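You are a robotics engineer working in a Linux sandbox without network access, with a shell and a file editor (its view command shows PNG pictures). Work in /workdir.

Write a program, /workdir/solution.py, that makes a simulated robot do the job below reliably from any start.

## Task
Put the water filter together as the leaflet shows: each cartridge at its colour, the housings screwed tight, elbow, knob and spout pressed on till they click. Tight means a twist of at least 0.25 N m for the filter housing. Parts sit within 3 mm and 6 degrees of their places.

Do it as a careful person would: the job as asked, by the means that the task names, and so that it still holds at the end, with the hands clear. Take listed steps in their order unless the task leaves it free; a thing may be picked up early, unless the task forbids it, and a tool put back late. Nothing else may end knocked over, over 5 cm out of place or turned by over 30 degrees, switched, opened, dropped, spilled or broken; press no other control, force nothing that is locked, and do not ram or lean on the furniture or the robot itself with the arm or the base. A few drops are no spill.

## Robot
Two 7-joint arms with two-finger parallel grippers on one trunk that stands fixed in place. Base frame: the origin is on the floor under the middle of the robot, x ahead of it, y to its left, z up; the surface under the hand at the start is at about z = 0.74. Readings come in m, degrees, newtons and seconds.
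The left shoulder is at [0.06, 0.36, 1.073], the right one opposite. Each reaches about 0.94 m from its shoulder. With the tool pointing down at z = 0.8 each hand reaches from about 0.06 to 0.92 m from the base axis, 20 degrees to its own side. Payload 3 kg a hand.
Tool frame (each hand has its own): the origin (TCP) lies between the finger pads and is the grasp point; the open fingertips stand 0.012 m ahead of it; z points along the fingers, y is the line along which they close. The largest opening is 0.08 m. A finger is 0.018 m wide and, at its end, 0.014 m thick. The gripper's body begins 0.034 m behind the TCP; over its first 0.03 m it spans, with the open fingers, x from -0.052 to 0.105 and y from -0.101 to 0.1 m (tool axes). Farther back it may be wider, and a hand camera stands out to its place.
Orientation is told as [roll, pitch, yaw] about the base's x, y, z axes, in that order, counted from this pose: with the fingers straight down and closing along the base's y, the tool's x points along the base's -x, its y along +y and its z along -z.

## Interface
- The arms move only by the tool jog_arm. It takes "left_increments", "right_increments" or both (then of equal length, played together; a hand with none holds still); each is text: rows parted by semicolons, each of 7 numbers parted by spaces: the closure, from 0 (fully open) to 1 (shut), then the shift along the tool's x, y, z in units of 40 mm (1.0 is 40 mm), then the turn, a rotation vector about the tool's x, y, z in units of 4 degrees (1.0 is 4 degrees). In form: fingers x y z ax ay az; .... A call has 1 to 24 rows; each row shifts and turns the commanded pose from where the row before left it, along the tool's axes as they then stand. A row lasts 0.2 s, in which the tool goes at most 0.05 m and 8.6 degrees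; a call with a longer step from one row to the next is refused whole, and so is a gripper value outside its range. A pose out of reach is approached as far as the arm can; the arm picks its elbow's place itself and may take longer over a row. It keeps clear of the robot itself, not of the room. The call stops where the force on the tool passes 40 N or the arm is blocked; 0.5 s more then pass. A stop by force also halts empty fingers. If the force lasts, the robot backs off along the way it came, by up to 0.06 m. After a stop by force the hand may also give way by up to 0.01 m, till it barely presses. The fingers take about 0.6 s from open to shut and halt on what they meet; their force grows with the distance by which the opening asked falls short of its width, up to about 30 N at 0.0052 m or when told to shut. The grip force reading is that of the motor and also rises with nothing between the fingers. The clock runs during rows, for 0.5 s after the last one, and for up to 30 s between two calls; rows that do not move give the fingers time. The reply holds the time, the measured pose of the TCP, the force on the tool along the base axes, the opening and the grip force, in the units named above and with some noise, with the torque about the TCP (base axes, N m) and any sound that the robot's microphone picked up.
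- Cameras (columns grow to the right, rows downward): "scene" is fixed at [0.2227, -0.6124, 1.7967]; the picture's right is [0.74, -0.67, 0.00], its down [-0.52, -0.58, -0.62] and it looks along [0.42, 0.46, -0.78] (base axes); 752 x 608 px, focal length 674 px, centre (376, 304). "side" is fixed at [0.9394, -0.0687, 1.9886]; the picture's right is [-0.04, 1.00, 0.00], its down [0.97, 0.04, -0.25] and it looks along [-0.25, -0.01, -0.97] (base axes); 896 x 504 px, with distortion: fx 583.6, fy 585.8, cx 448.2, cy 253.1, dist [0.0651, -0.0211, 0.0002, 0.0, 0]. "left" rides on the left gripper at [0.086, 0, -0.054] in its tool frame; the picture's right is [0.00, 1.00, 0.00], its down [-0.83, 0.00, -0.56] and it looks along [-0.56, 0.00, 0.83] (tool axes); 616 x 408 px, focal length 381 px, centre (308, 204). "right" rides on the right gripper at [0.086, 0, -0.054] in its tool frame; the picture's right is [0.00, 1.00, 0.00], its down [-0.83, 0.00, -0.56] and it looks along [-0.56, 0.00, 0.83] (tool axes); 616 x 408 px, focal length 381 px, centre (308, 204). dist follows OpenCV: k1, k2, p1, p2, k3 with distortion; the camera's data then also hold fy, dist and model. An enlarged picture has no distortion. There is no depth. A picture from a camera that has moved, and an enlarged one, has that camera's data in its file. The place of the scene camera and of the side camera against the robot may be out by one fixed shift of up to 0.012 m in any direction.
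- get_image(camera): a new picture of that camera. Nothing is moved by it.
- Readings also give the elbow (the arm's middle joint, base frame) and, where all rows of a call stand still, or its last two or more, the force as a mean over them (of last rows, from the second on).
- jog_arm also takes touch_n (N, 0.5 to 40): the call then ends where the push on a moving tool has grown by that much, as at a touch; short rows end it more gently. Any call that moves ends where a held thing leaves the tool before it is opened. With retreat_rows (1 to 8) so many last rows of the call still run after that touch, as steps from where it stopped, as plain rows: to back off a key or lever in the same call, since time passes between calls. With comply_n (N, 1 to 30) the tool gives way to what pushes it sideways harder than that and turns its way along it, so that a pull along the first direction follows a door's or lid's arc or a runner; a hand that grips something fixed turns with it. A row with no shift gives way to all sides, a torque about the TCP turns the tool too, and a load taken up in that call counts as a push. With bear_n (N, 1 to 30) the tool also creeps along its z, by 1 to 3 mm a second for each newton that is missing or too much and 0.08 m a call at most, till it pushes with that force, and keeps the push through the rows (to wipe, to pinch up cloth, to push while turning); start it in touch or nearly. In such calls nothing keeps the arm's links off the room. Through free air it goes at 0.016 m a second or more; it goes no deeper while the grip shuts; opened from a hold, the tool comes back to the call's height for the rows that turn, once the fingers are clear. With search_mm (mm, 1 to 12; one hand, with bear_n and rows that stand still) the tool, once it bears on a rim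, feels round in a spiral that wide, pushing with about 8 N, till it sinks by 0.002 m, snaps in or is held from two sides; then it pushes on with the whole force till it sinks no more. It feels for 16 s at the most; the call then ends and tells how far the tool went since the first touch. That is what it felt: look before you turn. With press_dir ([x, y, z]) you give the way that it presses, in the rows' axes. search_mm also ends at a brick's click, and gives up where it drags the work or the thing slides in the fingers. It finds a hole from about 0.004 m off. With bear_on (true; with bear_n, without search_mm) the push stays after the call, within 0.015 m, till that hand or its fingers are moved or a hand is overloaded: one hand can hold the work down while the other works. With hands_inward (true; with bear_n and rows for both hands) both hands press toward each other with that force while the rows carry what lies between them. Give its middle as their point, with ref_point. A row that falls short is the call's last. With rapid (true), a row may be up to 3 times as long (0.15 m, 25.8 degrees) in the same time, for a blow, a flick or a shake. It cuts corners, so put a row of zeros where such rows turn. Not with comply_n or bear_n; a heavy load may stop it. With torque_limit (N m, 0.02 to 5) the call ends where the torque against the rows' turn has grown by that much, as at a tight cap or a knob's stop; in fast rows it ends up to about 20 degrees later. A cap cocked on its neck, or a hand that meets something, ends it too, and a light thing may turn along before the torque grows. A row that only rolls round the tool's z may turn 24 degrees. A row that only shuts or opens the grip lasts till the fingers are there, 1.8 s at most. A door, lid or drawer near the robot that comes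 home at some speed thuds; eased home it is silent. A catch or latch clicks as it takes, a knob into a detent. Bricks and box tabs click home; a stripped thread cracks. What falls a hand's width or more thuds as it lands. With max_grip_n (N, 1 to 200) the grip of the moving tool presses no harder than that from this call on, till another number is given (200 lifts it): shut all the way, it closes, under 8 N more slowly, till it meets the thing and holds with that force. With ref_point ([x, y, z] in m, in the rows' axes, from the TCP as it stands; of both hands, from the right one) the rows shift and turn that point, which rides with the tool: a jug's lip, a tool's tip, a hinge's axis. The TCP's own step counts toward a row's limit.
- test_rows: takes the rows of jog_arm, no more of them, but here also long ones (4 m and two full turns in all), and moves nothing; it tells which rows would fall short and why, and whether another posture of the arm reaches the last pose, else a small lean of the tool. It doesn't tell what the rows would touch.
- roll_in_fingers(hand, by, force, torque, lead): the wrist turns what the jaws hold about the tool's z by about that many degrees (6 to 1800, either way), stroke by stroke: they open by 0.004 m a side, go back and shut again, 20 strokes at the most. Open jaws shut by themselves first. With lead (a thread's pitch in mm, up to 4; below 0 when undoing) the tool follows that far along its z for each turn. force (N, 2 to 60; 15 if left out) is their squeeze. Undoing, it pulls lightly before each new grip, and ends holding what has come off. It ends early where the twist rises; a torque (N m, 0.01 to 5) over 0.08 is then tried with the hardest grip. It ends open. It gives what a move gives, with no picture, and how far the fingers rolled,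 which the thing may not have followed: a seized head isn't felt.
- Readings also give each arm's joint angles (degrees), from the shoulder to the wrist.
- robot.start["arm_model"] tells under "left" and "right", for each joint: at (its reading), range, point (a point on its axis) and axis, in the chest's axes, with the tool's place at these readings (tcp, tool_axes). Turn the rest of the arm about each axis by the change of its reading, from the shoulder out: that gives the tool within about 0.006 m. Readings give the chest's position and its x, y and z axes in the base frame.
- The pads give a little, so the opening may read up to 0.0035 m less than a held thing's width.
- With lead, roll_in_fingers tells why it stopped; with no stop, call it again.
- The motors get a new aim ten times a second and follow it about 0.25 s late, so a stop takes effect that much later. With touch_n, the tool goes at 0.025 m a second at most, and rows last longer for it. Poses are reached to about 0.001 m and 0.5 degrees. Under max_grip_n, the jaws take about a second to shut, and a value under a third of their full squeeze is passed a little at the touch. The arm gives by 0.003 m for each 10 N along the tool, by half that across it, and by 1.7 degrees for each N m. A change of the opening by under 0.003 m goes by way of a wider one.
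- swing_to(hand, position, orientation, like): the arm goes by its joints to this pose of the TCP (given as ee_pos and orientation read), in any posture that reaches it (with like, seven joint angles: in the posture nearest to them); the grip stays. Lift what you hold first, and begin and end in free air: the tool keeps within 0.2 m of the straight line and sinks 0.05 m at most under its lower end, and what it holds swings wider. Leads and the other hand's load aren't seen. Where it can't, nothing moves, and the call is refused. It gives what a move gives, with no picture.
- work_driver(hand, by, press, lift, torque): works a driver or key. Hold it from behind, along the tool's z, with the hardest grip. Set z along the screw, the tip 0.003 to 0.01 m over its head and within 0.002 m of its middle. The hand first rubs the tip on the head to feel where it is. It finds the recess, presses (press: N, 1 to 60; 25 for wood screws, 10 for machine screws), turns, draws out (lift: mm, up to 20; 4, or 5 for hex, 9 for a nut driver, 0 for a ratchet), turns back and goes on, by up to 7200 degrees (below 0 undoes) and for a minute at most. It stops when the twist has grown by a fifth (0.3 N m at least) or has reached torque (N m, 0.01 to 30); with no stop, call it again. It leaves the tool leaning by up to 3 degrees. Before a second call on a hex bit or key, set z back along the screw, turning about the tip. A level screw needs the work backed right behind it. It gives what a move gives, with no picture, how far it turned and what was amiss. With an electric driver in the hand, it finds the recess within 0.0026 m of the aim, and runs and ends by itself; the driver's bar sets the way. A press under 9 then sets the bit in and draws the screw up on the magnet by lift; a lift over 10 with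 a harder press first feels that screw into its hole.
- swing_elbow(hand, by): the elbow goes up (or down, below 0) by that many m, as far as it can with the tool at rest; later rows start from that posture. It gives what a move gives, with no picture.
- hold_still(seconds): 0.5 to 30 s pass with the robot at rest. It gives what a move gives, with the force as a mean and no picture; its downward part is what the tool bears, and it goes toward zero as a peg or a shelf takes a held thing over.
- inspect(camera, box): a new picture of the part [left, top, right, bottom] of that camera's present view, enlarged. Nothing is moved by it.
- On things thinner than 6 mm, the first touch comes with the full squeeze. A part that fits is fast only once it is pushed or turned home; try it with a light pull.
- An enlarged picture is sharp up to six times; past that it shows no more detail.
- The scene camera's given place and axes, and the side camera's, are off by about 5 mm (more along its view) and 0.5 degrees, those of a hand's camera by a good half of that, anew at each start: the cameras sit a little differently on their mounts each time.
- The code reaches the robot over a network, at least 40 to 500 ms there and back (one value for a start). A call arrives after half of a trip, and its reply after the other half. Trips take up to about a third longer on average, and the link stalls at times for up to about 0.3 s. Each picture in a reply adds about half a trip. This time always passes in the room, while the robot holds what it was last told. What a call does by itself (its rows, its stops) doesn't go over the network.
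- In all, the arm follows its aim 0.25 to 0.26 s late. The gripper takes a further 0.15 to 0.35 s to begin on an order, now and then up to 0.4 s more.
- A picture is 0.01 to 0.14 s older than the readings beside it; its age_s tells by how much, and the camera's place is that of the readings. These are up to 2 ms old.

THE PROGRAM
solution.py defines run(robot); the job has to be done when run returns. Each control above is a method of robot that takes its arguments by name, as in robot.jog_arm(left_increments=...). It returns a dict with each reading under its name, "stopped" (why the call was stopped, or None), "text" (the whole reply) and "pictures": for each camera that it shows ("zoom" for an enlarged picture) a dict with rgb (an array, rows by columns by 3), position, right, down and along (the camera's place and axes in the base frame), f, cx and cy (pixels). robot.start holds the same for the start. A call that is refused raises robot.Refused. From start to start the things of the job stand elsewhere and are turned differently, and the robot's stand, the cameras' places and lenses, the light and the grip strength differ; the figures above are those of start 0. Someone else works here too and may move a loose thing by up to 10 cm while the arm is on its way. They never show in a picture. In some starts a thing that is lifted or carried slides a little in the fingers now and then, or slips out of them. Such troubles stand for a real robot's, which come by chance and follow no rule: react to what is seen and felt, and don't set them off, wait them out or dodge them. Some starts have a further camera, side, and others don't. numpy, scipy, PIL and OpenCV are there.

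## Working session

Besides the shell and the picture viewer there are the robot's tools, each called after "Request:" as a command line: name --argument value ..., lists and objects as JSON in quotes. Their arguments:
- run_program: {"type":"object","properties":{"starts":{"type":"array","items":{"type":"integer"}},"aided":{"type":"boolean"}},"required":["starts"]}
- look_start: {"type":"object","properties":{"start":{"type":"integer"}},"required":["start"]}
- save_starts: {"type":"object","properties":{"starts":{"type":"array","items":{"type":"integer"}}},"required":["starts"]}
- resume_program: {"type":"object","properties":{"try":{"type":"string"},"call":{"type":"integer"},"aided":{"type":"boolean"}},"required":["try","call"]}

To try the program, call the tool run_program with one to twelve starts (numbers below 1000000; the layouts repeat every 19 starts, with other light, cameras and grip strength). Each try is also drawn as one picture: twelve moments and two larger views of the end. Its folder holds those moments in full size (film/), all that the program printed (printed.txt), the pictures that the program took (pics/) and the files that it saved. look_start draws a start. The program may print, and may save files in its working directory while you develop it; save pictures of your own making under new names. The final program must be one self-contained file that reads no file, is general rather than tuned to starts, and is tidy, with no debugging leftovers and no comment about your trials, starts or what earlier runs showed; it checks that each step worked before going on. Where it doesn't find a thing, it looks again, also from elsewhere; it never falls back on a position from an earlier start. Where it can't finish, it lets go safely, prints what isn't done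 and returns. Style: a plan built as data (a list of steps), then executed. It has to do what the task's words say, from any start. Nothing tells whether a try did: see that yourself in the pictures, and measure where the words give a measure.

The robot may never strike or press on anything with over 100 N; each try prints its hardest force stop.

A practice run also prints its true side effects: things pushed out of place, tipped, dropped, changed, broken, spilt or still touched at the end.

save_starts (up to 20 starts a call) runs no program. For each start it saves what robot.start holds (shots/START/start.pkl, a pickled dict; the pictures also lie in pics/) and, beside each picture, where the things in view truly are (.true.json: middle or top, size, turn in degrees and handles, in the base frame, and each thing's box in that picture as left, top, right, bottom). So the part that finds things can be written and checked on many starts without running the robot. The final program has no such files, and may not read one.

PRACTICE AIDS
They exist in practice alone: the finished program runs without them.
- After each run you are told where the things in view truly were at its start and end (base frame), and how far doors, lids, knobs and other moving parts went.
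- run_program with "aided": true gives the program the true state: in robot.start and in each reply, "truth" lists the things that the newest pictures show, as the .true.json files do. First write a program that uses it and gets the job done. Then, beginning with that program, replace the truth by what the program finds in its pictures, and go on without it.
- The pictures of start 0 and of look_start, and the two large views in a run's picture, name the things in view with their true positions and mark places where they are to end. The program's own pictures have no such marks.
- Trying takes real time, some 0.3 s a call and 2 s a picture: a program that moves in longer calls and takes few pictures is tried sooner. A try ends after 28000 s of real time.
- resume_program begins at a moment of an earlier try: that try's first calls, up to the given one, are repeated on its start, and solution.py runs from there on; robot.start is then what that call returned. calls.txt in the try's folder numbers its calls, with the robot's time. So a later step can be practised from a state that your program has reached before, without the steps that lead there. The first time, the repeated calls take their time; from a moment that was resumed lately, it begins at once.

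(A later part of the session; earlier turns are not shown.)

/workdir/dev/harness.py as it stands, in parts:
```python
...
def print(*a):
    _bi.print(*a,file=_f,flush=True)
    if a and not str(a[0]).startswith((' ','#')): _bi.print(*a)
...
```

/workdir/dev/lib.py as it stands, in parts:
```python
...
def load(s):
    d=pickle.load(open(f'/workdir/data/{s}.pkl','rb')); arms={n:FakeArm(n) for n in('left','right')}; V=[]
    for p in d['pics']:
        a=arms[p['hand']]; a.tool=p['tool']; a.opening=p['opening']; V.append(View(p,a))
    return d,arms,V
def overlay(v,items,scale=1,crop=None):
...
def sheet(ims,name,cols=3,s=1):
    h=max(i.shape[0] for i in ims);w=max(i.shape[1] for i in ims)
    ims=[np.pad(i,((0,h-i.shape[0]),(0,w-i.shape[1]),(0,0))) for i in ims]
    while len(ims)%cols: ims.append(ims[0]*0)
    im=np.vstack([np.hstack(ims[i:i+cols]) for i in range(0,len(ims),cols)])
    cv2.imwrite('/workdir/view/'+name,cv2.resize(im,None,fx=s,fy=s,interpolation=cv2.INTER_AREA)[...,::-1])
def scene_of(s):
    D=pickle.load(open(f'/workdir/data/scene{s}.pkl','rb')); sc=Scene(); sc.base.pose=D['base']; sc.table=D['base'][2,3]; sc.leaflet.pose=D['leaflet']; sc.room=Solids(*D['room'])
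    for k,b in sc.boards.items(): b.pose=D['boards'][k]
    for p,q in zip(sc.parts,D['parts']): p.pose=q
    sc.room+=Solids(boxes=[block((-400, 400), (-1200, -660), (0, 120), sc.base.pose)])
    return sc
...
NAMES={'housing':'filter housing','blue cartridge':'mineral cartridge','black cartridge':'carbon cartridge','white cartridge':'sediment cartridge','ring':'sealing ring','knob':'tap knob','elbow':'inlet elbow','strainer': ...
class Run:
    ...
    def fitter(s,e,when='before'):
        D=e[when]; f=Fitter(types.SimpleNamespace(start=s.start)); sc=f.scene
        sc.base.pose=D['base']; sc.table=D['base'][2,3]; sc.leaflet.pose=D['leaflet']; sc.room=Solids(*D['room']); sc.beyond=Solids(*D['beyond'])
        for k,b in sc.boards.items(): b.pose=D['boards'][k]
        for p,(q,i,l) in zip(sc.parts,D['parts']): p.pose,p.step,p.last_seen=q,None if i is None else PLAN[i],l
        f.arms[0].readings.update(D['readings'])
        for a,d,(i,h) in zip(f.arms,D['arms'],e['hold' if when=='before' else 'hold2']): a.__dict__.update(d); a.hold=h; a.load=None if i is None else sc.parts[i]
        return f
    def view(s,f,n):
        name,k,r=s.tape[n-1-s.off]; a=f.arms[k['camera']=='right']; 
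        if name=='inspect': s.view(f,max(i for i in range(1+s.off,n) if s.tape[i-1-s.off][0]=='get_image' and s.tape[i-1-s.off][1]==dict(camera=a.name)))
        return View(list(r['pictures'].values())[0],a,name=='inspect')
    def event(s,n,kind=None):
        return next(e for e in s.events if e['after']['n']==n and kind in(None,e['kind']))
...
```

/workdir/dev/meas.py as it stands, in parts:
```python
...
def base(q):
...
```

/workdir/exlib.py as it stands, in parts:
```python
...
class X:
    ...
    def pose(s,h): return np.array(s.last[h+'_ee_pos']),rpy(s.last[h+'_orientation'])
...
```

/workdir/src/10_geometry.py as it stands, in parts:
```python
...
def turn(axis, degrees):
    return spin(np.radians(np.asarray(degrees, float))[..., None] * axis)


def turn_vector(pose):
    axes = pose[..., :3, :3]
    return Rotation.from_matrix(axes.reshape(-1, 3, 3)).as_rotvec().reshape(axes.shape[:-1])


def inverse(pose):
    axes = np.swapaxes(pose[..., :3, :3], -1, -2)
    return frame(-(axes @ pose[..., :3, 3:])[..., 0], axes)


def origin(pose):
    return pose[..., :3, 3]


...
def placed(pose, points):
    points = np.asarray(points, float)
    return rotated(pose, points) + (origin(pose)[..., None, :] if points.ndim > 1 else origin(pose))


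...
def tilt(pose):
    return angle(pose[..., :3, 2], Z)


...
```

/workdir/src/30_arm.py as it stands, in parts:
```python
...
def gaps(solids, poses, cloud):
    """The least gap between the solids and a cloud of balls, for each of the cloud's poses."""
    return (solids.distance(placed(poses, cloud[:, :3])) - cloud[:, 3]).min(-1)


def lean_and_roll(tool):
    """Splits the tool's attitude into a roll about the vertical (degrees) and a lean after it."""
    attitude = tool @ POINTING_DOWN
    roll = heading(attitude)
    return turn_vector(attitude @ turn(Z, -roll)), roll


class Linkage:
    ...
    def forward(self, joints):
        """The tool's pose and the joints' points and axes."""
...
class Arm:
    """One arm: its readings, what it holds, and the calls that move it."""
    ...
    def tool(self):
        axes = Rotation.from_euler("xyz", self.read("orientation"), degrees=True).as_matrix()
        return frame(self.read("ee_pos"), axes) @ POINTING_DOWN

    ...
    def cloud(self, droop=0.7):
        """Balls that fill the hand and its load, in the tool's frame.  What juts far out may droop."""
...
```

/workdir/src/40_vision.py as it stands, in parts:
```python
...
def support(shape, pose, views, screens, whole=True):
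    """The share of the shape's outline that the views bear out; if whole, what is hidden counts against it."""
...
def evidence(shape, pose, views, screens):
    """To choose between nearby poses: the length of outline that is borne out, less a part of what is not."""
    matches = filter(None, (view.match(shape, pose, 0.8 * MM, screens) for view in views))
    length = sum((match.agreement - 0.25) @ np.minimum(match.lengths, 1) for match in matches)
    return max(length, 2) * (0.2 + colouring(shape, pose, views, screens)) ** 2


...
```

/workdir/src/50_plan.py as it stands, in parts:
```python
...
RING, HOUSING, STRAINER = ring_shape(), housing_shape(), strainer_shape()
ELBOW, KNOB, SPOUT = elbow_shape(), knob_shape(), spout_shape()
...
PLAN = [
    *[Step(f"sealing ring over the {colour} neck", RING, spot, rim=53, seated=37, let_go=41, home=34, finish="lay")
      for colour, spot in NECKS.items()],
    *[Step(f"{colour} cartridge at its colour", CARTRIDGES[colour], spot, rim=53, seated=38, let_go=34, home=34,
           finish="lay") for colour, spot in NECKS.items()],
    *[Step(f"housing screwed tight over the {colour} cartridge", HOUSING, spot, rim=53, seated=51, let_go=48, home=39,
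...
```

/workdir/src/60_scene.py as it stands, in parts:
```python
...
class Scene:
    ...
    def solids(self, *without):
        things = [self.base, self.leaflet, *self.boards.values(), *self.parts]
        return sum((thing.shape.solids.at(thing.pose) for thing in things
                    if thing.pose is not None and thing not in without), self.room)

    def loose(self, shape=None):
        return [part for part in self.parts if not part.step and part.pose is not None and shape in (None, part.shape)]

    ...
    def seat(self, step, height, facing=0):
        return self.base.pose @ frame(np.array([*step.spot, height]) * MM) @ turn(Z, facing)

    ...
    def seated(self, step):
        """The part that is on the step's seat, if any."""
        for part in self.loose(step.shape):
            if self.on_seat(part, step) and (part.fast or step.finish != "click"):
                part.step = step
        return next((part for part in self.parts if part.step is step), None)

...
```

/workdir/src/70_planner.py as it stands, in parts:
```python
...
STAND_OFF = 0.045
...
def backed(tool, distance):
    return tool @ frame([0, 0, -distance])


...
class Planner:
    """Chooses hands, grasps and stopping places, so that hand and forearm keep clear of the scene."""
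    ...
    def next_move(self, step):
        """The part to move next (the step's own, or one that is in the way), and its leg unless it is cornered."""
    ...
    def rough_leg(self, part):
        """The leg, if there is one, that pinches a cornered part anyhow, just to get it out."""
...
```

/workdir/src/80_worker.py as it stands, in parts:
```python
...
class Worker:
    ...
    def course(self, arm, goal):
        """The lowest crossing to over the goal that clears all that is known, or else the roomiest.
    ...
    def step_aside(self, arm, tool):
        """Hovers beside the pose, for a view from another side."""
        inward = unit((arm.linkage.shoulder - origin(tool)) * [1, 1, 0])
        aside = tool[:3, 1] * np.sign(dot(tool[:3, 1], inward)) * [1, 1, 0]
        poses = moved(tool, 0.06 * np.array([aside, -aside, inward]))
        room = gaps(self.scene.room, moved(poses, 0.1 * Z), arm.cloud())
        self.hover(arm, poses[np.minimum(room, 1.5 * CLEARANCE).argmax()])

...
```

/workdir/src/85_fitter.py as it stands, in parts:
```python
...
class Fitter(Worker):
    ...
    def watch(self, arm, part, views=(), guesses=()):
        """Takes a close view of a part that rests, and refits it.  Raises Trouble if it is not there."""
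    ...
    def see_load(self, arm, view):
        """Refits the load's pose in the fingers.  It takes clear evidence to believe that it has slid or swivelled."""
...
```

```bash
cd /workdir; cat src/30_arm.py; cat src/20_shapes.py
```

```text
# -------------------------------------------------------------------------------------------- arms

FULL_OPENING = 0.08
CAMERA_MOUNT = frame([0.086, 0, -0.054], np.array([[0, 1, 0], [-0.8272, 0, -0.5619], [-0.5619, 0, 0.8272]]).T)


def balls(radius, xs, ys, zs):
    centres = grid(xs, ys, zs)
    return np.column_stack([centres, np.full(len(centres), radius)]) * MM


FINGER = np.vstack([balls(3, [-6, 0, 6], [3, 11], [9]), balls(5, [-4.5, 4.5], [5, 9.5], [2.5, -5]),
                    balls(8, [-3, 3], [14], [-14]), balls(8, [-3, 3], [18], [-24])])
PALM = np.vstack([balls(17, [-3, 3], np.linspace(-85, 85, 13), [-51]),
                  balls(30, [0], np.linspace(-78, 78, 7), [-82]),
                  balls(32, [0], [-80, -45, 45, 75], [-118]),
                  balls(8, [-46, -34], [-10, 0, 10], [-46]), balls(9, [-45], [-9, 9], [-58, -70, -80]),
                  balls(20, [93], [0], [-64]), balls(11, [72], [0], [-76]), balls(11, [55], [0], [-86]),
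                  balls(12, [40], [0], [-94]), balls(52, [0], [0], [-140, -175]), balls(62, [0], [0], [-225])])


def finger_balls(opening):
    one = FINGER + [0, opening / 2, 0, 0]
    return np.vstack([one, one * [1, -1, 1, 1]])


def pad_points(opening):
    return balls(0, np.linspace(-8, 8, 5), [opening / 2 / MM], np.linspace(-8, 10, 5))


def gaps(solids, poses, cloud):
    """The least gap between the solids and a cloud of balls, for each of the cloud's poses."""
    return (solids.distance(placed(poses, cloud[:, :3])) - cloud[:, 3]).min(-1)


def lean_and_roll(tool):
    """Splits the tool's attitude into a roll about the vertical (degrees) and a lean after it."""
    attitude = tool @ POINTING_DOWN
    roll = heading(attitude)
    return turn_vector(attitude @ turn(Z, -roll)), roll


class Linkage:
    """Forward and inverse kinematics of one arm."""

    def __init__(self, model, chest):
        self.known = np.radians(model["at"])
        self.limits = np.radians(model["range"])
        self.points, self.axes = np.array(model["point"]) + chest, unit(model["axis"])
        self.tool = frame(np.array(model["tcp"]) + chest, unit(model["tool_axes"]).T)
        self.shoulder = self.points[0]
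        self.cross = np.array([np.cross(np.eye(3), axis) for axis in self.axes])
        self.limits += np.radians([[8, -8], [5, -5], [8, -8], [28, -8], [8, -8], [8, -8], [10, -10]])

    def forward(self, joints):
        """The tool's pose and the joints' points and axes."""
        change = (joints - self.known)[..., None, None]
        turns = np.eye(3) + np.sin(change) * self.cross + (1 - np.cos(change)) * (self.cross @ self.cross)
        links = frame(self.points - (turns @ self.points[..., None])[..., 0], turns)
        pose, points, axes = frame(np.zeros(joints.shape[:-1] + (3,))), [], []
        for i in range(7):
            pose = pose @ links[..., i, :, :]
            points.append(placed(pose, self.points[i]))
            axes.append(rotated(pose, self.axes[i]))
        return pose @ self.tool, np.stack(points, -2), np.stack(axes, -2)

    def natural(self, tools):
        """A plain, elbow-up posture near each pose."""
        wrist = placed(tools, [0, 0, -0.2]) - self.shoulder
        bearing = np.degrees(np.arctan2(wrist[:, 1], wrist[:, 0]))
        joints = np.tile([0.0, 15, 0, 110, 0, 55, 0], (len(tools), 1))
        joints[:, 0] = bearing * self.axes[0, 2]
        last = (lean_and_roll(tools)[1] - bearing) * np.sign(self.axes[6] @ self.tool[:3, 2] * -1)
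        middle = np.degrees(self.limits[6].mean())
        joints[:, 6] = middle + wrapped(last - middle)
        return np.radians(joints)

    def solve(self, tools, joints=None, rounds=30):
        """Joint angles for each pose, and which poses they reach."""
        joints = self.natural(tools) if joints is None else joints.copy()
        for i in range(rounds + 1):
            pose, points, axes = self.forward(joints)
            error = np.hstack([origin(tools) - origin(pose), 0.3 * turn_vector(tools @ inverse(pose))])
            if i == rounds:
                return joints, norm(error) < 0.7 * MM
            jacobian = np.concatenate([np.cross(axes, origin(pose)[:, None] - points), 0.3 * axes], -1)
            jacobian *= np.where((joints <= self.limits[:, 0]) | (joints >= self.limits[:, 1]), 0.3, 1)[..., None]
            relax = -joints * [0, 0, 0.2, 0, 0, 0, 0] * (i < rounds - 12)
            error -= (relax[:, None] @ jacobian)[:, 0]
            normal = np.swapaxes(jacobian, 1, 2) @ jacobian + 3e-4 * np.eye(6)
            step = (jacobian @ np.linalg.solve(normal, error[..., None]))[..., 0] + relax
            step /= np.maximum(np.abs(step).max(1, keepdims=True) / 0.35, 1)
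            joints = np.clip(joints + step, *self.limits.T)

    def forearm_gap(self, joints, solids):
        points = self.forward(joints)[1]
        shares = np.array([0, 0.2, 0.4, 0.7])[:, None]
        centres = points[:, None, 5] * (1 - shares) + points[:, None, 3] * shares
        return (solids.distance(centres, 0.2) - [0.085, 0.09, 0.08, 0.07]).min(1)

    def strain(self, joints):
        """Grows for postures near a limit, a stretched elbow or a straight wrist."""
        degrees = np.degrees(joints)
        room = np.degrees(np.minimum(joints - self.limits[:, 0], self.limits[:, 1] - joints))
        return ((np.clip(1 - room / 18, 0, 1) ** 2).sum(1) + np.clip(1 - degrees[:, 5] / 25, 0, 1.5)
                + (degrees[:, 4] / 70) ** 2 + (degrees[:, 2] / 60) ** 2)


class Arm:
    """One arm: its readings, what it holds, and the calls that move it."""

    def __init__(self, robot, name, readings):
        self.robot, self.name, self.readings = robot, name, readings
        self.linkage = Linkage(robot.start["arm_model"][name], np.array(robot.start["chest position"]))
        self.side = np.sign(self.linkage.shoulder[1])
        self.home = frame(self.linkage.shoulder + [0.29, 0.04 * self.side, 0.05]) @ POINTING_DOWN
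        self.closure = 0.0
        self.mount, self.lens, self.grey = CAMERA_MOUNT, np.eye(4), None
        self.load, self.hold, self.heard = None, np.eye(4), ""

    def read(self, what):
        return np.array(self.readings[f"{self.name}_{what}"], float)

    @property
    def tool(self):
        axes = Rotation.from_euler("xyz", self.read("orientation"), degrees=True).as_matrix()
        return frame(self.read("ee_pos"), axes) @ POINTING_DOWN

    @property
    def opening(self):
        return float(self.read("grip_width"))

    @property
    def joints(self):
        return np.radians(self.read("joint angles"))

    def cloud(self, droop=0.7):
        """Balls that fill the hand and its load, in the tool's frame.  What juts far out may droop."""
        hand = np.vstack([PALM, finger_balls(max(self.opening, (1 - self.closure) * FULL_OPENING))])
        if not self.load:
            return hand
        skin = placed(self.hold, self.load.shape.skin[:, :3])
        jut = np.maximum(norm(rotated(self.tool, skin)[:, :2]) - 0.07, 0)
        return np.vstack([hand, np.column_stack([skin, droop * jut])])

    def rows(self, poses):
        """The jog rows, as text, that lead from where the tool is through the poses."""
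        steps = inverse(np.array([self.tool, *poses[:-1]])) @ np.array(poses)
        numbers = np.column_stack([np.full(len(steps), self.closure),
                                   origin(steps) / 0.04, np.degrees(turn_vector(steps)) / 4])
        return {f"{self.name}_increments": "; ".join(" ".join(f"{v:.5f}" for v in row) for row in numbers)}

    def play(self, poses, rest=0, **options):
        """Goes through the poses, one a row, and rests for some rows.  Returns why it stopped short, if it did."""
        poses = list(poses) + [poses[-1]] * rest
        for first in range(0, len(poses), 24):
            batch = poses[first:first + 24]
            reply = self.robot.jog_arm(**self.rows(batch), **options)
            self.readings.update(reply)
            self.heard += reply.get("heard") or ""
            shift, swivel = apart(self.tool, batch[-1])
            if reply["stopped"] or shift > 0.012 or swivel > 6:
                return reply["stopped"] or "fell short"
        return None

    def line(self, poses, stride=0.047, twist=8.2):
        """The way from where the tool is through the poses, cut into rows."""
        way = [self.tool]
        for pose in np.reshape(poses, (-1, 4, 4)):
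            shift, swivel = apart(way[-1], pose)
            count = int(np.ceil(max(shift / stride, swivel / twist, 1)))
            way += list(blend(way[-1], pose, np.arange(1, count + 1) / count))
        return way[1:]

    def go(self, poses, stride=0.047, rest=0, **options):
        return self.play(self.line(poses, stride), rest, **options)

    def shift(self, by, stride=0.012, rest=0, **options):
        return self.go(moved(self.tool, by), stride, rest, **options)

    def steer(self, goal, way, point=np.zeros(3), **options):
        """Goes along the way to the goal in short steps, each of which mends part of a riding point's offset."""
        count = int(np.ceil(max(abs(dot(placed(goal, point) - placed(self.tool, point), way)) / 0.0056, 1)))
        for left in range(count, 0, -1):
            now = placed(self.tool, point)
            error = placed(goal, point) - now
            ahead = dot(error, way) * way
            gain = np.interp(norm(error - ahead), [0.5 * MM, 2 * MM], [0.5, 0.85])
            level = about(now, spin(gain * turn_vector(goal @ inverse(self.tool)))) @ self.tool
            stopped = self.go(moved(level, ahead / left + gain * (error - ahead)), **options)
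            if stopped:
                return stopped
        return None

    def grip(self, opening, **options):
        self.closure = float(np.clip(1 - opening / FULL_OPENING, 0, 1))
        return self.play([self.tool], **options)

    def wait(self, seconds=0.5):
        self.readings.update(self.robot.hold_still(seconds=seconds))

    def swing(self, goal, joints, splits=2):
        """Goes to the goal by the joints; in halves, if the robot finds the way too wide."""
        orientation = Rotation.from_matrix((goal @ POINTING_DOWN)[:3, :3]).as_euler("xyz", degrees=True)
        try:
            self.readings.update(self.robot.swing_to(hand=self.name, position=origin(goal).tolist(),
                                                     orientation=orientation.tolist(), like=np.degrees(joints).tolist()))
        except self.robot.Refused:
            if not splits:
                raise
            halfway = (self.joints + joints) / 2
            return (self.swing(self.linkage.forward(halfway)[0], halfway, splits - 1)
                    or self.swing(goal, joints, splits - 1))
        return self.readings["stopped"]


# ------------------------------------------------------------------------------------------ shapes

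FINGERTIP = 0.012
LEANS = np.array([-90, -75, -60, -45, -37, -30, -20, -10, 0, 10, 20, 30, 37, 45, 60, 75, 90])
STEEP = tuple(LEANS[np.abs(LEANS) >= 45])
AZIMUTHS = np.arange(0, 360, 10)


@dataclass
class Pinch:
    """Where the pads meet a part (mm): the height on the place's axis, the width, and how near the fingertips."""
    height: float
    width: float
    depth: float
    cost: float = 0
    place: np.ndarray = field(default_factory=frame)
    azimuths: tuple = tuple(AZIMUTHS)
    leans: tuple = tuple(LEANS)

    def grasps(self):
        """The tool's poses in the part's frame, for every lean and azimuth."""
        leaning = self.place @ frame(self.height * MM * Z) @ turn(Y, -LEANS) @ POINTING_DOWN
        return turn(Z, AZIMUTHS) @ (leaning @ frame(np.multiply.outer(self.depth, -MM * Z)))[:, None]


def end_to_end(length, depth):
    """The pinches of a drum by its two flat ends."""
    return [Pinch(0, length, depth, cost=1.5, place=frame(length / 2 * MM * Z) @ turn(X, way), leans=(0,))
            for way in (-90, 90)]


def both_ways(place, width, depth, cost, leans):
    """The pinches at a place off the part's axis, with the hand's camera on either side."""
    return [Pinch(0, width, depth, cost, place @ turn(Z, way), (0,), leans) for way in (0, 180)]


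class Shape:
    """A rigid thing: its sampled edges, coloured spots and solids, how it may rest and be pinched.

    Twins are turns and shifts that leave it looking much the same.  What mirrors in a glossy thing looks like its edges.
    """

    def __init__(self, name, spacing=3.5):
        self.name, self.spacing = name, spacing
        self.edges = np.zeros((0, 7))
        self.spots, self.colours = np.zeros((0, 3)), []
        self.solids, self.opaque = Solids(), Solids()
        self.rests = []
        self.twins = [np.eye(4)]
        self.pinches, self.stands, self.glossy = [], True, False

    def add_edges(self, points, tangents, radius=0):
        rows = np.column_stack([points * MM, unit(tangents + 0 * points), np.full(len(points), radius * MM)])
        self.edges = np.vstack([self.edges, rows])

    def line(self, a, b, radius=0, density=1):
        a, b = np.array([a, b], float)
        count = max(round(density * norm(b - a) / self.spacing), 2)
        self.add_edges(a + (b - a) * (np.arange(count)[:, None] + 0.5) / count, b - a, radius)

    def polygon(self, *corners):
        for a, b in zip(corners, corners[1:] + corners[:1]):
            self.line(a, b)

    def circle(self, centre, radius, axis=Z):
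        count = int(np.clip(2 * np.pi * radius / self.spacing, 12, 36))
        spokes = rotated(turn(axis, np.arange(count) * 360 / count), Y)
        self.add_edges(centre + radius * spokes, np.cross(axis, spokes))

    def tube(self, a, b, radius, bore=0, clear=False):
        for side in radius, -radius:
            self.line(a, b, side, density=0.4 if clear else 1)
        for solids in [self.solids] + [self.opaque] * (not clear):
            solids.rods.append(rod(a, b, radius, bore))

    def drum(self, bottom, top, radius, bore=0, at=(0, 0)):
        self.tube((*at, bottom), (*at, top), radius, bore)
        for height in bottom, top:
            for edge in filter(None, (radius, bore)):
                self.circle((*at, height), edge)

    def dome(self, bottom, top, radius):
        """A rounded end, which shows no sharp edge."""
        for solids in self.solids, self.opaque:
            solids.rods.append(rod((0, 0, bottom), (0, 0, top), radius))

    def paint(self, colour, *points):
        self.spots = np.vstack([self.spots, np.array(points) * MM])
        self.colours += [colour] * len(points)

    def on_spot(self, pose, spot):
        """The pose, shifted so that the shape's middle is over the spot and its lowest point as low as it."""
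        lowest = min([min(a[2], b[2]) - r * norm(unit(b - a)[:2]) for a, b, r, _ in self.solids.at(pose).rods
                      if not self.solids.boxes], default=0)
        return moved(pose, spot - np.append(placed(pose, self.middle)[:2], lowest))

    def may_rest(self, headings=(0,), lean=0, roll=0, floor=4):
        attitude = self.on_spot(turn(Y, lean) @ turn(Z, roll), (TABLE + floor * MM) * Z)
        self.rests.append(turn(Z, headings) @ attitude)

    @cached_property
    def middle(self):
        return (self.edges[:, :3].min(0) + self.edges[:, :3].max(0)) / 2

    @cached_property
    def skin(self):
        """A cloud of points on the surface."""
        points = np.vstack([self.outline(np.eye(4), 10 * side)[0] for side in (X, Y)])
        return np.pad(points[np.unique(np.round(points / 0.007), axis=0, return_index=True)[1]], [(0, 0), (0, 1)])

    @property
    def upside_down(self):
        return about(self.middle, turn(X, 180))

    def outline(self, pose, eye):
        """Points and tangents of the edges and silhouettes, as seen from the eye."""
        points, tangents = placed(pose, self.edges[:, :3]), rotated(pose, self.edges[:, 3:6])
        radii = self.edges[:, 6:]
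        sight = eye - points
        sight -= tangents * dot(sight, tangents)[:, None]
        sine = np.minimum(np.abs(radii) / (norm(sight)[:, None] + 1e-9), 1)
        sight = unit(sight)
        points = points + radii * np.sqrt(1 - sine ** 2) * np.cross(tangents, sight) + np.abs(radii) * sine * sight
        return points, tangents


def all_round(step):
    return np.arange(0, 360, step)


BOARD, PEDESTAL, DECK = 8, 18, 34
NECKS = {"white": (28, 85), "black": (28, 0), "blue": (28, -85)}
PORT, STEM, POST = (-40, 100), (-40, 0), (-40, -100)


def base_shape():
    shape = Shape("base")
    shape.solids.boxes.append(block((-67.5, 67.5), (-135, 135), (0, DECK)))
    for colour, (x, y) in NECKS.items():
        shape.polygon((-15.5, y - 15, DECK), (-4.5, y - 15, DECK), (-4.5, y + 15, DECK), (-15.5, y + 15, DECK))
        shape.paint(colour, (-10, y - 8, DECK), (-10, y + 8, DECK))
        shape.tube((x, y, DECK), (x, y, 53), 22.75, 19.15)
        shape.tube((x, y, DECK), (x, y, 52), 4.5)
        for height, radius in (53, 22.45), (53, 19.15), (52, 4.5):
            shape.circle((x, y, height), radius)
    shape.drum(DECK, 49, 11, 7.4, PORT)
    shape.drum(DECK, 37.5, 9, at=STEM)
    for place, bottom, top, radius in (STEM, 37.5, 54, 4), (POST, DECK, 56, 6):
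        shape.tube((*place, bottom), (*place, top), radius)
        shape.circle((*place, top - 0.5), radius - 0.5)
    shape.may_rest(np.arange(-30, 31, 3), floor=0)
    return shape


def board_shape(*fixtures):
    shape = Shape("board", spacing=12)
    shape.solids = Solids([rod((x, y, BOARD), (x, y, top), radius) for x, y, top, radius in fixtures],
                          [block((-150, 150), (-122.5, 122.5), (0, BOARD))])
    shape.polygon(*[(150 * x, 122.5 * y, BOARD) for x, y in ((-1, -1), (1, -1), (1, 1), (-1, 1))])
    shape.paint("wood", *grid([-135, 0, 135], [-110, 0, 110], [BOARD]))
    shape.may_rest(np.arange(-30, 31, 2), floor=0)
    return shape


def leaflet_shape():
    """The leaflet on its stand, from the middle of its lower edge; the wall is right behind it."""
    shape = Shape("leaflet", spacing=12)
    shape.solids.boxes += [block((0, 300), (-211, 211), (-5, 0), turn(Y, -60.3)),
                           block((150, 190), (-211, 211), (0, 262))]
    shape.solids.rods.append(rod((3, -208, 4), (3, 208, 4), 8))
    shape.polygon((0, -210, 3), (148, -210, 262), (148, 210, 262), (0, 210, 3))
    shape.paint("white", *grid([12], [-195, 0, 195], [24]))
    return shape


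def ring_shape():
    shape = Shape("ring")
    shape.drum(0, 4.7, 28, 23.4)
    for start, radius, height in (0, 24.4, 1), (15, 27, 3.7), (30, 27, 1), (45, 24.4, 3.7):
        shape.paint("red", *rotated(turn(Z, start + all_round(60)), [radius, 0, height]))
    for floor in 4, PEDESTAL, DECK:
        shape.may_rest(floor=floor)
    shape.pinches = [Pinch(2.4, 56, 7), Pinch(2.4, 56, 10.7, cost=0.8)]
    return shape


def cartridge_shape(colour):
    shape = Shape(f"{colour} cartridge")
    shape.drum(0, 7, 17.8)
    shape.tube((0, 0, 7), (0, 0, 88), 17.15)
    shape.drum(88, 95, 17.8)
    shape.circle((0, 0, 0), 6.3)
    shape.circle((0, 0, 95), 6.3)
    shape.paint(colour, *grid([-8, 8], [-8, 8], [9, 47, 86]))
    shape.may_rest()
    shape.may_rest(np.arange(0, 180, 9), lean=90)
    shape.may_rest(all_round(12), lean=60)
    shape.pinches = [Pinch(77, 34.5, 2), Pinch(55, 34.5, 3, cost=0.5),
                     *[Pinch(78, 34.5, 8, cost=2.5, place=turn(Z, phase), leans=STEEP) for phase in (0, 5)]]
    return shape


def housing_shape():
    shape = Shape("housing")
    shape.drum(0, 16, 28, 23)
    shape.tube((0, 0, 16), (0, 0, 88), 27.3, 23, clear=True)
    shape.drum(88, 107.5, 27.7)
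    shape.paint("white", *grid([-14, 14], [-14, 14], [98]), (0, 0, 104), *rotated(turn(Z, all_round(90)), [25, 0, 8]))
    shape.may_rest()
    shape.may_rest(all_round(9), lean=90, floor=2)
    shape.twins = [frame(shift * MM * Z) @ flip for shift in (0, -90, 90) for flip in (np.eye(4), shape.upside_down)]
    shape.pinches = [Pinch(98, 55.4, 2), Pinch(72, 54.6, 3, cost=0.5),
                     Pinch(99, 56, 2, cost=0.8, place=shape.upside_down, leans=STEEP),
                     Pinch(65, 54.6, 3, cost=0.8, place=shape.upside_down, leans=STEEP)]
    return shape


def strainer_shape():
    shape = Shape("strainer", spacing=2.5)
    shape.drum(0, 28, 6.5)
    shape.paint("brass", (0, 0, 6), (0, 0, 13), (0, 0, 20), (0, 0, 26))
    shape.may_rest()
    shape.may_rest(np.arange(0, 180, 20), lean=90)
    shape.pinches = [Pinch(23, 13, 7), Pinch(21, 13, 11, cost=0.8)]
    return shape


def elbow_shape():
    shape = Shape("elbow", spacing=3)
    shape.drum(0, 40.5, 15)
    shape.dome(40.5, 43, 12.5)
    shape.tube((14, 0, 35.5), (27, 0, 35.5), 7)
    shape.tube((27, 0, 35.5), (31, 0, 35.5), 7.5)
    shape.circle((27, 0, 35.5), 7.5, X)
    shape.circle((31, 0, 35.5), 7.5, X)
    shape.paint("white", (0, 0, 12), (0, 0, 25), (0, 0, 38), (18, 0, 35.5))
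    shape.paint("blue", (29.5, -3, 35.5), (29.5, 3, 35.5))
    shape.may_rest(all_round(15))
    for roll in -75.6, 75.6, 180:
        shape.may_rest(all_round(15), lean=90, roll=roll, floor=0)
    shape.twins = list(turn(Z, all_round(30)))
    shape.pinches = [Pinch(28, 30, 3), Pinch(14, 30, 5, cost=0.4),
                     *both_ways(frame([8 * MM, 0, 35.5 * MM]) @ turn(Z, 90), 46, 4, 0.6, LEANS), *end_to_end(43, 8)]
    return shape


def knob_shape():
    shape = Shape("knob", spacing=3)
    shape.drum(0, 23.5, 14.8)
    shape.circle((0, 0, 0), 4.3)
    shape.paint("black", *grid([-7, 7], [-7, 7], [6, 17.5]))
    shape.may_rest()
    shape.may_rest(all_round(45), lean=30, floor=0)
    shape.may_rest(np.arange(0, 180, 30), lean=90)
    shape.pinches = [Pinch(15, 30, 4), Pinch(15, 30, 4, cost=1.5, place=shape.upside_down, leans=STEEP)]
    return shape


def spout_shape():
    shape = Shape("spout", spacing=4)
    shape.drum(0, 30, 13)
    shape.dome(30, 33, 9)
    bend = [(23 - 23 * np.cos(a), 0, 118 + 23 * np.sin(a)) for a in np.radians([0, 30, 60, 90])]
    path = [(0, 0, 34), *bend, *[(57 - x, 0, z) for x, _, z in bend[::-1]], (57, 0, 107)]
    for a, b in zip(path, path[1:]):
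        shape.tube(a, b, 4.85)
    shape.circle(path[-1], 4.85)
    shape.paint("shiny", (0, 0, 8), (0, 0, 22), (0, 0, 55), (0, 0, 85), *path[1::2])
    shape.may_rest(all_round(12))
    for roll in -90, 90:
        shape.may_rest(all_round(6), lean=94.2, roll=roll, floor=2)
    shape.twins = list(turn(Z, all_round(12)))
    shape.pinches = [Pinch(19, 26, 3), Pinch(50, 9.7, 3, cost=0.3), Pinch(75, 9.7, 4.5, cost=0.6), Pinch(100, 9.7, 6.5, cost=1.5),
                     *both_ways(frame([8 * MM, 0, 133 * MM]), 9.7, 3, 0.5, (-10, 0, 10))]
    leans = np.radians(np.minimum(np.abs(LEANS), 45))
    grazing = FINGERTIP / MM - (3.8 - 7 * np.sin(leans)) / np.cos(leans)
    for x, z, slope, cost in (12, 137, -30, 3), (28.5, 141, 0, 2), (39, 140, 15, 2), (45, 137, 30, 2), (53, 129, 60, 3):
        for side in -90, 90:
            place = frame([x * MM, 0, z * MM]) @ turn(Y, slope) @ turn(X, side)
            shape.pinches += both_ways(place, 10.5, grazing, cost, (-45, -37, -30, -20, 0, 20, 30, 37, 45))
    shape.stands, shape.glossy = False, True
    return shape
```

```bash
cd /workdir/dev; export OMP_NUM_THREADS=1; (python - <<'EOF'
from lib import *
R=Run('024_start30')
print([(e['kind'],e['after']['n']) for e in R.events if 180<e['after']['n']<260])
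e=R.event(204,'look_for_lost'); f=R.fitter(e,'after'); sc=f.scene; pl=f.planner
st=sc.loose(STRAINER)[0]; print(st.middle*1e3,tilt(st.pose), sc.base.pose[:3,3]*1e3)
for step in PLAN:
    if sc.seated(step): continue
    t=time.time(); part,leg=pl.next_move(step); print(step.name,'->',part.shape.name, leg and leg.cost, f'{time.time()-t:.1f}s')
    if not leg:
        t=time.time(); leg=pl.rough_leg(part); print('  rough',leg and (leg.cost,leg.arm.name,leg.width,180-tilt(leg.start@leg.grasp)),f'{time.time()-t:.1f}s'); break
    part.step=step; part.pose=sc.seat(step,step.home)
# all shapes through rough_leg (safety)
for p in sc.loose():
    t=time.time(); leg=pl.rough_leg(p); print(p.shape.name,leg and (round(leg.cost,2),leg.arm.name,leg.width),f'{time.time()-t:.1f}s')
EOF
) > /tmp/a.txt 2>&1 &
python - <<'EOF'
from lib import *
for name,ns in (('024_start29',(622,729)),('024_start21',(501,)),('023_start27',(688,))):
    R=Run(name)
    for n in ns:
        try: e=R.event(n,'see_load')
        except StopIteration: print(name,n,'no event',[x['after']['n'] for x in R.events if x['kind']=='see_load' and abs(x['after']['n']-n)<30]); continue
        f=R.fitter(e); v=R.view(f,n); a=v.arm; h0=a.hold.copy(); old=e['hold2'][a.name=='right'][1]
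        t=time.time(); f.see_load(a,v)
        p=v.tool@a.hold
        T=[t_ for t_ in e['truth'] if t_['name']==NAMES[a.load.shape.name]]
        err=min([(placed(p,a.load.shape.middle)-t_['centre'])*1e3 for t_ in T],key=norm) if T else None
        print(name,n,a.load.shape.name,'new',(origin(a.hold)-origin(h0))*1e3,np.degrees(turn_vector(a.hold@inverse(h0))),'old',(origin(old)-origin(h0))*1e3,'err',err,f'{time.time()-t:.1f}s')
EOF
wait; cat /tmp/a.txt
```

```text
024_start29 622 elbow new [-5.7 -1.2 15.4] [  1.  -24.1   2.8] old [ 0.3 -0.3  0.1] err [-0.3 -0.6  0.6] 1.3s
024_start29 729 elbow new [ 5.3 -0.3 15.6] [ -0.4 -11.8   2.9] old [ 0.2  0.  -0.6] err [-1.1 -0.1  0.9] 1.3s
024_start21 501 elbow new [-1.4 -0.1  6.8] [ 0.4 -9.5  0.5] old [-0.6 -0.   0.1] err [-0.7  0.4  0.1] 1.3s
023_start27 688 knob new [-0.2  0.1  0.2] [ 0.  -1.4 -0.1] old [-6.6 -0.4  3.6] err [ 0.6 -0.7 -1.7] 0.2s
[('watch', 187), ('look_for_lost', 204), ('see_base', 204), ('watch', 211), ('see_load', 221), ('see_base', 221), ('see_load', 224), ('see_base', 224), ('look_back', 238), ('see_base', 237), ('watch', 238), ('look_for_lost', 238), ('look_for_lost', 238), ('watch', 244), ('see_load', 254), ('see_base', 254), ('see_load', 257), ('see_base', 257)]
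[871.3 -18.5 747.6] 84.20989232276906 [716.1 -21.9 740.1]
black cartridge at its colour -> strainer None 1.3s
  rough (np.float64(4.4241643502844585), 'right', np.float64(0.010000000000000002), np.float64(30.000000000198497)) 1.2s
housing (np.float64(0.18), 'right', np.float64(0.0516)) 6.8s
housing (np.float64(0.18), 'right', np.float64(0.059399999999999994)) 7.4s
housing (np.float64(0.19), 'right', np.float64(0.052399999999999995)) 7.8s
black cartridge (np.float64(0.25), 'left', np.float64(0.031299999999999994)) 2.5s
blue cartridge (np.float64(0.18), 'left', np.float64(0.031299999999999994)) 2.7s
knob (np.float64(0.18), 'right', np.float64(0.026600000000000002)) 3.4s
elbow (np.float64(0.41), 'right', np.float64(0.040999999999999995)) 3.1s
strainer (np.float64(4.42), 'right', np.float64(0.010000000000000002)) 1.0s
spout (np.float64(1.89), 'right', np.float64(0.0067)) 3.7s
```

```bash
cd /workdir/dev; export OMP_NUM_THREADS=1; ./sm 024_start29 11 13 | head -30; ./ln 024_start31 208 218 150; python - <<'EOF'
from lib import *
R=Run('024_start29')
for e in R.events:
    n=e['after']['n']
    if e['kind']=='watch' and R.fitter(e).scene.parts[e['part']].shape is KNOB:
        f=R.fitter(e); p=f.scene.parts[e['part']]
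        idx=[i for i in range(n-8,n+1) if R.tape[i-1-R.off][0]=='inspect']
        views=[R.view(f,i) for i in idx]; a=views[-1].arm
        f.close_view=lambda *a,**k: views[-1]
        t0=tilt(p.pose)
        try: f.watch(a,p,views[:-1])
        except Trouble as t: print(t); continue
        T=[t_ for t_ in e['truth'] if t_['name']=='tap knob']
        sc=f.scene
        print(n,idx,'tilt',round(t0),'->',round(tilt(p.pose)),T and (T[0].get('tilt'),T[0]['centre']),[round(evidence(KNOB,q,views,sc.solids(p)),1) for q in (p.pose,p.pose@KNOB.upside_down)])
EOF
```

```text
775 STEP 11 knob clicked onto its stem at call 775 real 1741s cpu 162s
775 LEG knob [713.5 -204. 760.4] tilt 0 -> home right p0 a30 t30 r130/10 c1.6 f330 swNone
782 watch knob [713. -203.8 748.7] err [-0. -0.8 0.4] tilt 0.0/0
789 knob clicked..nto its stem: the knob slipped out
799 LEG knob [765.8 -268.2 762.5] tilt 92 -> home right p0 a-75 t17 r-49/180 c3.7 f0 swNone
805 watch knob [772.8 -277.3 763.9] err [0.1 -1.5 -0. ] tilt 94.6/90
814 load knob dtool [-0.2 -0. -0.7] [-0. 0.4 -0.3] sup 0.56 err [-4.6 -0.2 -0.7] tilt 0.6/17
817 load knob dtool [-0.1 -0. -0. ] [-0. -0.1 -0.6] sup 0.52 err [-4.8 0.1 -0.4] tilt 0.8/17
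856 load knob dtool [0. 0. 0.1] [0. 0. 0.1] sup 0.57 err [-4.2 0.1 -0.4] tilt 0.3/15
859 load knob dtool [-0.1 0.1 0.2] [-0. -0.1 -0.6] sup 0.54 err [-4.4 -0. -0.3] tilt 0.8/15
895 knob clicked..nto its stem: the knob does not go onto its seat
899 load knob dtool [0.5 -0.2 1.1] [-0. -0.3 -0.3] sup 0.51 err [-0.4 0.6 3. ] tilt 90.4/77
912 LEG knob [423.5 -199.8 755.6] tilt 88 -> home right p0 a-75 t13 r178/180 c3.6 f0 swNone
918 watch knob [411.1 -198.1 755.5] err [-1.1 -0.6 0.5] tilt 90.0/90
928 load knob dtool [-0.1 -0.2 -1.4] [-0. 0.3 -0.7] sup 0.62 err [-1.5 0.4 -0.4] tilt 0.6/0
931 load knob dtool [-0.1 -0.1 0.3] [-0. -0.4 -0.7] sup 0.68 err [-0.8 1.1 -1.3] tilt 0.8/0
940 w 0.0293 [heard: snap,"r2 TOUCH
949 watch knob [627.9 77.5 776.2] err [1. -0.6 -2. ] tilt 0.5/0
949 carried knob (array([0.5,0.5,35.5]),True)
949 STEP 12 spout clicked onto its post at call 949 real 2142s cpu 177s
949 LEG spout [814.6 -212.4 758.7] tilt 95 -> [453.4 63.9 755.9] right p19 a20 t5 r20/166 c16.6 f0 swNone
955 watch spout [826.6 -285.9 757.8] err [-0.8 -3.2 1.7] tilt 96.4/95
963 w 0.0 [heard: thud,stopped (right hand): the held thing left the tool; the commanded p
963 spout clicke..nto its post: the spout slipped out
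973 LEG spout [369.9 -101.3 751.2] tilt 93 -> home left p0 a-75 t18 r5/-170 c8.8 f100 swNone
980 watch spout [437.4 -70.8 756.3] err [2.3 -1.1 1. ] tilt 94.3/94
989 load spout dtool [-0.2 -1.3 0.4] [0.1 -0.3 0.6] sup 0.79 err [-0.4 1.1 -3.1] tilt 0.8/0
992 load spout dtool [0. 0.1 0. ] [-0. 0.1 -0.1] sup 0.82 err [-1. 1.6 -3.5] tilt 0.1/0
1010 watch spout [626.4 -23. 774.8] err [-0.2 0.3 -3.8] tilt 0.1/0
1010 carried spout (array([0.7,0.1,34.1]),np.False_)
 208 t276 l (1,0.40) [745.1 -21.4 853.3] [0.4,0.2,59.9] F [-0.08,0.05,0.36] M [0.02,0.05,-0.02] w 0.0476 
 209 t277 l (4,0.40) [746.1 -20.4 897.7] [0.3,0.2,59.9] F [-0.6,-0.7,0.1] M [-0.01,0.0,-0.01] w 0.0476 
 210 t278 l (3,0.00) [746.1 -20.4 897.6] [0.3,0.2,59.9] F [0.01,-0.03,0.01] M [0.01,0.02,0.04] w 0.08 
 212 t279 l (1,0.00) [746.1 -20.3 907.1] [0.4,0.2,59.9] F [1.0,-0.4,0.1] M [-0.04,0.01,0.01] w 0.08 
 213 t281 swing l [693.9 9.9 906.9] [0.3,0.2,59.9] F [0.3,1.0,-1.0] M [0.02,0.0,0.01] w 0.08 
# base True [0.3 0.3 0. ] -0.02 sup 0.79 err [-0.1 2.4 17.4] tilt 0.0/0 hd -0/-90.0
# watch black cartridge [745.1 -21.6 774.6] err [0.1 0.4 1.1] tilt 0.0/0 hd -40/172.0
# carried black cartridge (array([0.2,0. ,34. ]),True)
# STEP 5 blue cartridge at its colour at call 215 real 532s cpu 87s
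# LEG blue cartridge [760.2 479.8 788.1] tilt 0 -> home left p0 a10 t10 r-170/-30 c0.1 f140 swNone
 216 t290 swing l [759.5 520.7 905.4] [-3.2,-7.3,-166.4] F [-3.2,-6.1,4.8] M [0.78,-0.1,0.14] w 0.08 [stopped (left hand): the force on the tool passe
blue cartrid..t its colour: crossing: stopped (left hand): the force on the tool passed its limit at 41 N (the readings are from
# LEG blue cartridge [760.2 479.8 788.1] tilt 0 -> home left p0 a-10 t10 r10/150 c0.1 f140 swNone
 217 t295 swing l [762.6 522.8 909.7] [-4.3,9.1,-26.4] F [0.5,-2.2,1.8] M [0.23,-0.06,-0.02] w 0.08 [stopped (left hand): the force on the tool passed
blue cartrid..t its colour: crossing: stopped (left hand): the force on the tool passed its limit at 40 N (the readings are from
# LEG blue cartridge [760.2 479.8 788.1] tilt 0 -> home left p0 a10 t10 r10/-30 c0.1 f320 swNone
 218 t298 swing l [763.5 520.2 907.9] [-0.4,4.3,-15.4] F [-0.1,-2.9,0.9] M [0.15,0.03,-0.09] w 0.08 [stopped (left hand): the force on the tool passed
blue cartrid..t its colour: crossing: stopped (left hand): the force on the tool passed its limit at 40 N (the readings are from
# LEG blue cartridge [760.2 479.8 788.1] tilt 0 -> home left p0 a-10 t10 r-170/150 c0.1 f320 swNone
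782 [775, 779, 782] tilt 0 -> 0 (0, [0.713, -0.203, 0.76]) [np.float64(29.3), np.float64(25.5)]
805 [802, 805] tilt 92 -> 95 (90, [0.765, -0.267, 0.763]) [np.float64(40.9), np.float64(36.7)]
918 [915, 918] tilt 88 -> 90 (90, [0.424, -0.198, 0.755]) [np.float64(40.7), np.float64(36.2)]
949 [945, 949] tilt 0 -> 0 (0, [0.627, 0.078, 0.79]) [np.float64(56.5), np.float64(49.9)]
```

```bash
cd /workdir/dev; export OMP_NUM_THREADS=1; python - <<'EOF'
from lib import *
R=Run('024_start29'); ims=[]
for n in (814,817,856,859,928,931):
    e=R.event(n,'see_load'); f=R.fitter(e); v=R.view(f,n); a=v.arm; h0=a.hold.copy()
    f.see_load(a,v); p=v.tool@a.hold
    T=[t_ for t_ in e['truth'] if t_['name']=='tap knob'][0]
    print(n,(origin(a.hold)-origin(h0))*1e3,np.degrees(turn_vector(a.hold@inverse(h0))),(placed(p,KNOB.middle)-T['centre'])*1e3,tilt(p),T['tilt'],support(KNOB,p,[v],f.scene.solids(a.load),whole=False))
    if n in(817,859,931): ims.append(overlay(v,[(KNOB,p)],1))
for n in (802,805,918):
    e=R.event(805 if n<900 else 918,'watch'); f=R.fitter(e,'after'); v=R.view(f,n); ims.append(overlay(v,[(KNOB,f.scene.parts[e['part']].pose)],1))
sheet(ims,'k.png',3,0.75)
EOF
```

```text
814 [-0.2 -0.  -0.7] [-0.   0.4 -0.3] [-3.6 -1.5  0.2] 0.7890122079871563 17 0.5585706616247164
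817 [-0.1 -0.  -0. ] [-0.  -0.1 -0.6] [-4.  -1.5  0. ] 1.013367380132428 17 0.5165681878932062
856 [0.  0.  0.1] [0.  0.  0.1] [-3.3 -1.4  0.2] 0.392857907650182 15 0.5726880738317627
859 [-0.1  0.1  0.2] [-0.  -0.1 -0.6] [-3.4 -1.5  0.5] 0.8722447963910395 15 0.5368604051788511
928 [-0.1 -0.2 -1.4] [-0.   0.3 -0.7] [-0.5 -1.3  0.3] 0.8404844825507578 0 0.6194357004405907
931 [-0.1 -0.1  0.3] [-0.  -0.4 -0.7] [ 0.2 -0.5 -0.2] 0.9636245316277788 0 0.6789537178983637
```

View /workdir/view/k.png

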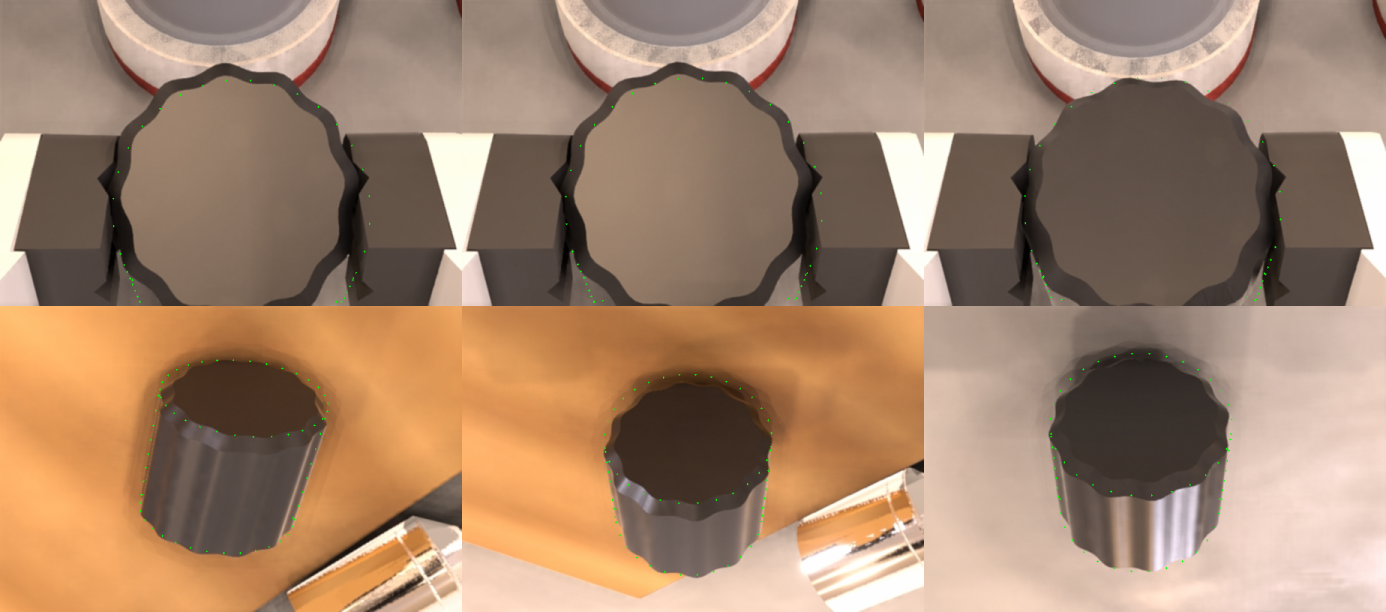

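```bash
cd /workdir/dev; export OMP_NUM_THREADS=1; python - <<'EOF'
from lib import *
R=Run('024_start31')
e=R.event(215,'look_for_lost'); f=R.fitter(e,'after'); sc=f.scene; pl=f.planner
print('base',origin(sc.base.pose)*1e3)
part,leg=pl.next_move(PLAN[5]); arm=leg.arm
so=backed(leg.start@leg.grasp,STAND_OFF)
def hov(a,goal):
    oh,ot,post,tight=f.course(a,goal)
    way=a.linkage.forward(np.linspace(a.joints,post,24))[0]
    print('goal',origin(goal)*1e3,'over',origin(ot)*1e3,lean_and_roll(ot)[1],'tight',tight,'gap room',gaps(sc.room,way,a.cloud())*1e3)
f.hover=hov
f.step_aside(arm,so); hov(arm,so)
# upside-down knob
sc=scene_of(2); st=pickle.load(open(f'/workdir/shots/2/start.pkl','rb')); rob=types.SimpleNamespace(start=st)
arms=[Arm(rob,n,dict(st)) for n in('left','right')]; pl=Planner(sc,arms)
for step in PLAN[:11]:
    p=sc.loose(step.shape)[0]; p.step=step; p.pose=sc.seat(step,step.home,step.facing or 0)
k=sc.loose(KNOB)[0]; k.pose=k.pose@KNOB.upside_down
for i in range(4):
    part,leg=pl.next_move(PLAN[11])
    print(part.shape.name,tilt(part.pose),leg and (leg.cost,leg.arm.name,tilt(leg.site.pose),bool(leg.site.step),180-tilt(leg.start@leg.grasp)))
    if not leg or leg.site.final: break
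    part.pose=leg.site.pose@turn(Z,leg.facing)
EOF
```

```text
base [717.2 -21.4 740.6]
goal [778.6 422.  863.9] over [778.6 422.  907.9] -170.00035560282112 tight False gap room [38. 38. 38. 38. 38. 38. 38. 38. 38. 38. 38. 38. 38. 38. 38. 38. 38. 38. 38. 38. 38. 38. 38. 38.]
goal [768.2 481.1 863.9] over [768.2 481.1 907.9] -170.00035560282112 tight False gap room [38.  38.  38.  38.  38.  38.  38.  38.  38.  38.  38.  38.  38.  38.  38.  38.  38.  38.  38.  38.  38.  38.  38.  22.8]
knob 179.9998854065279 None
```

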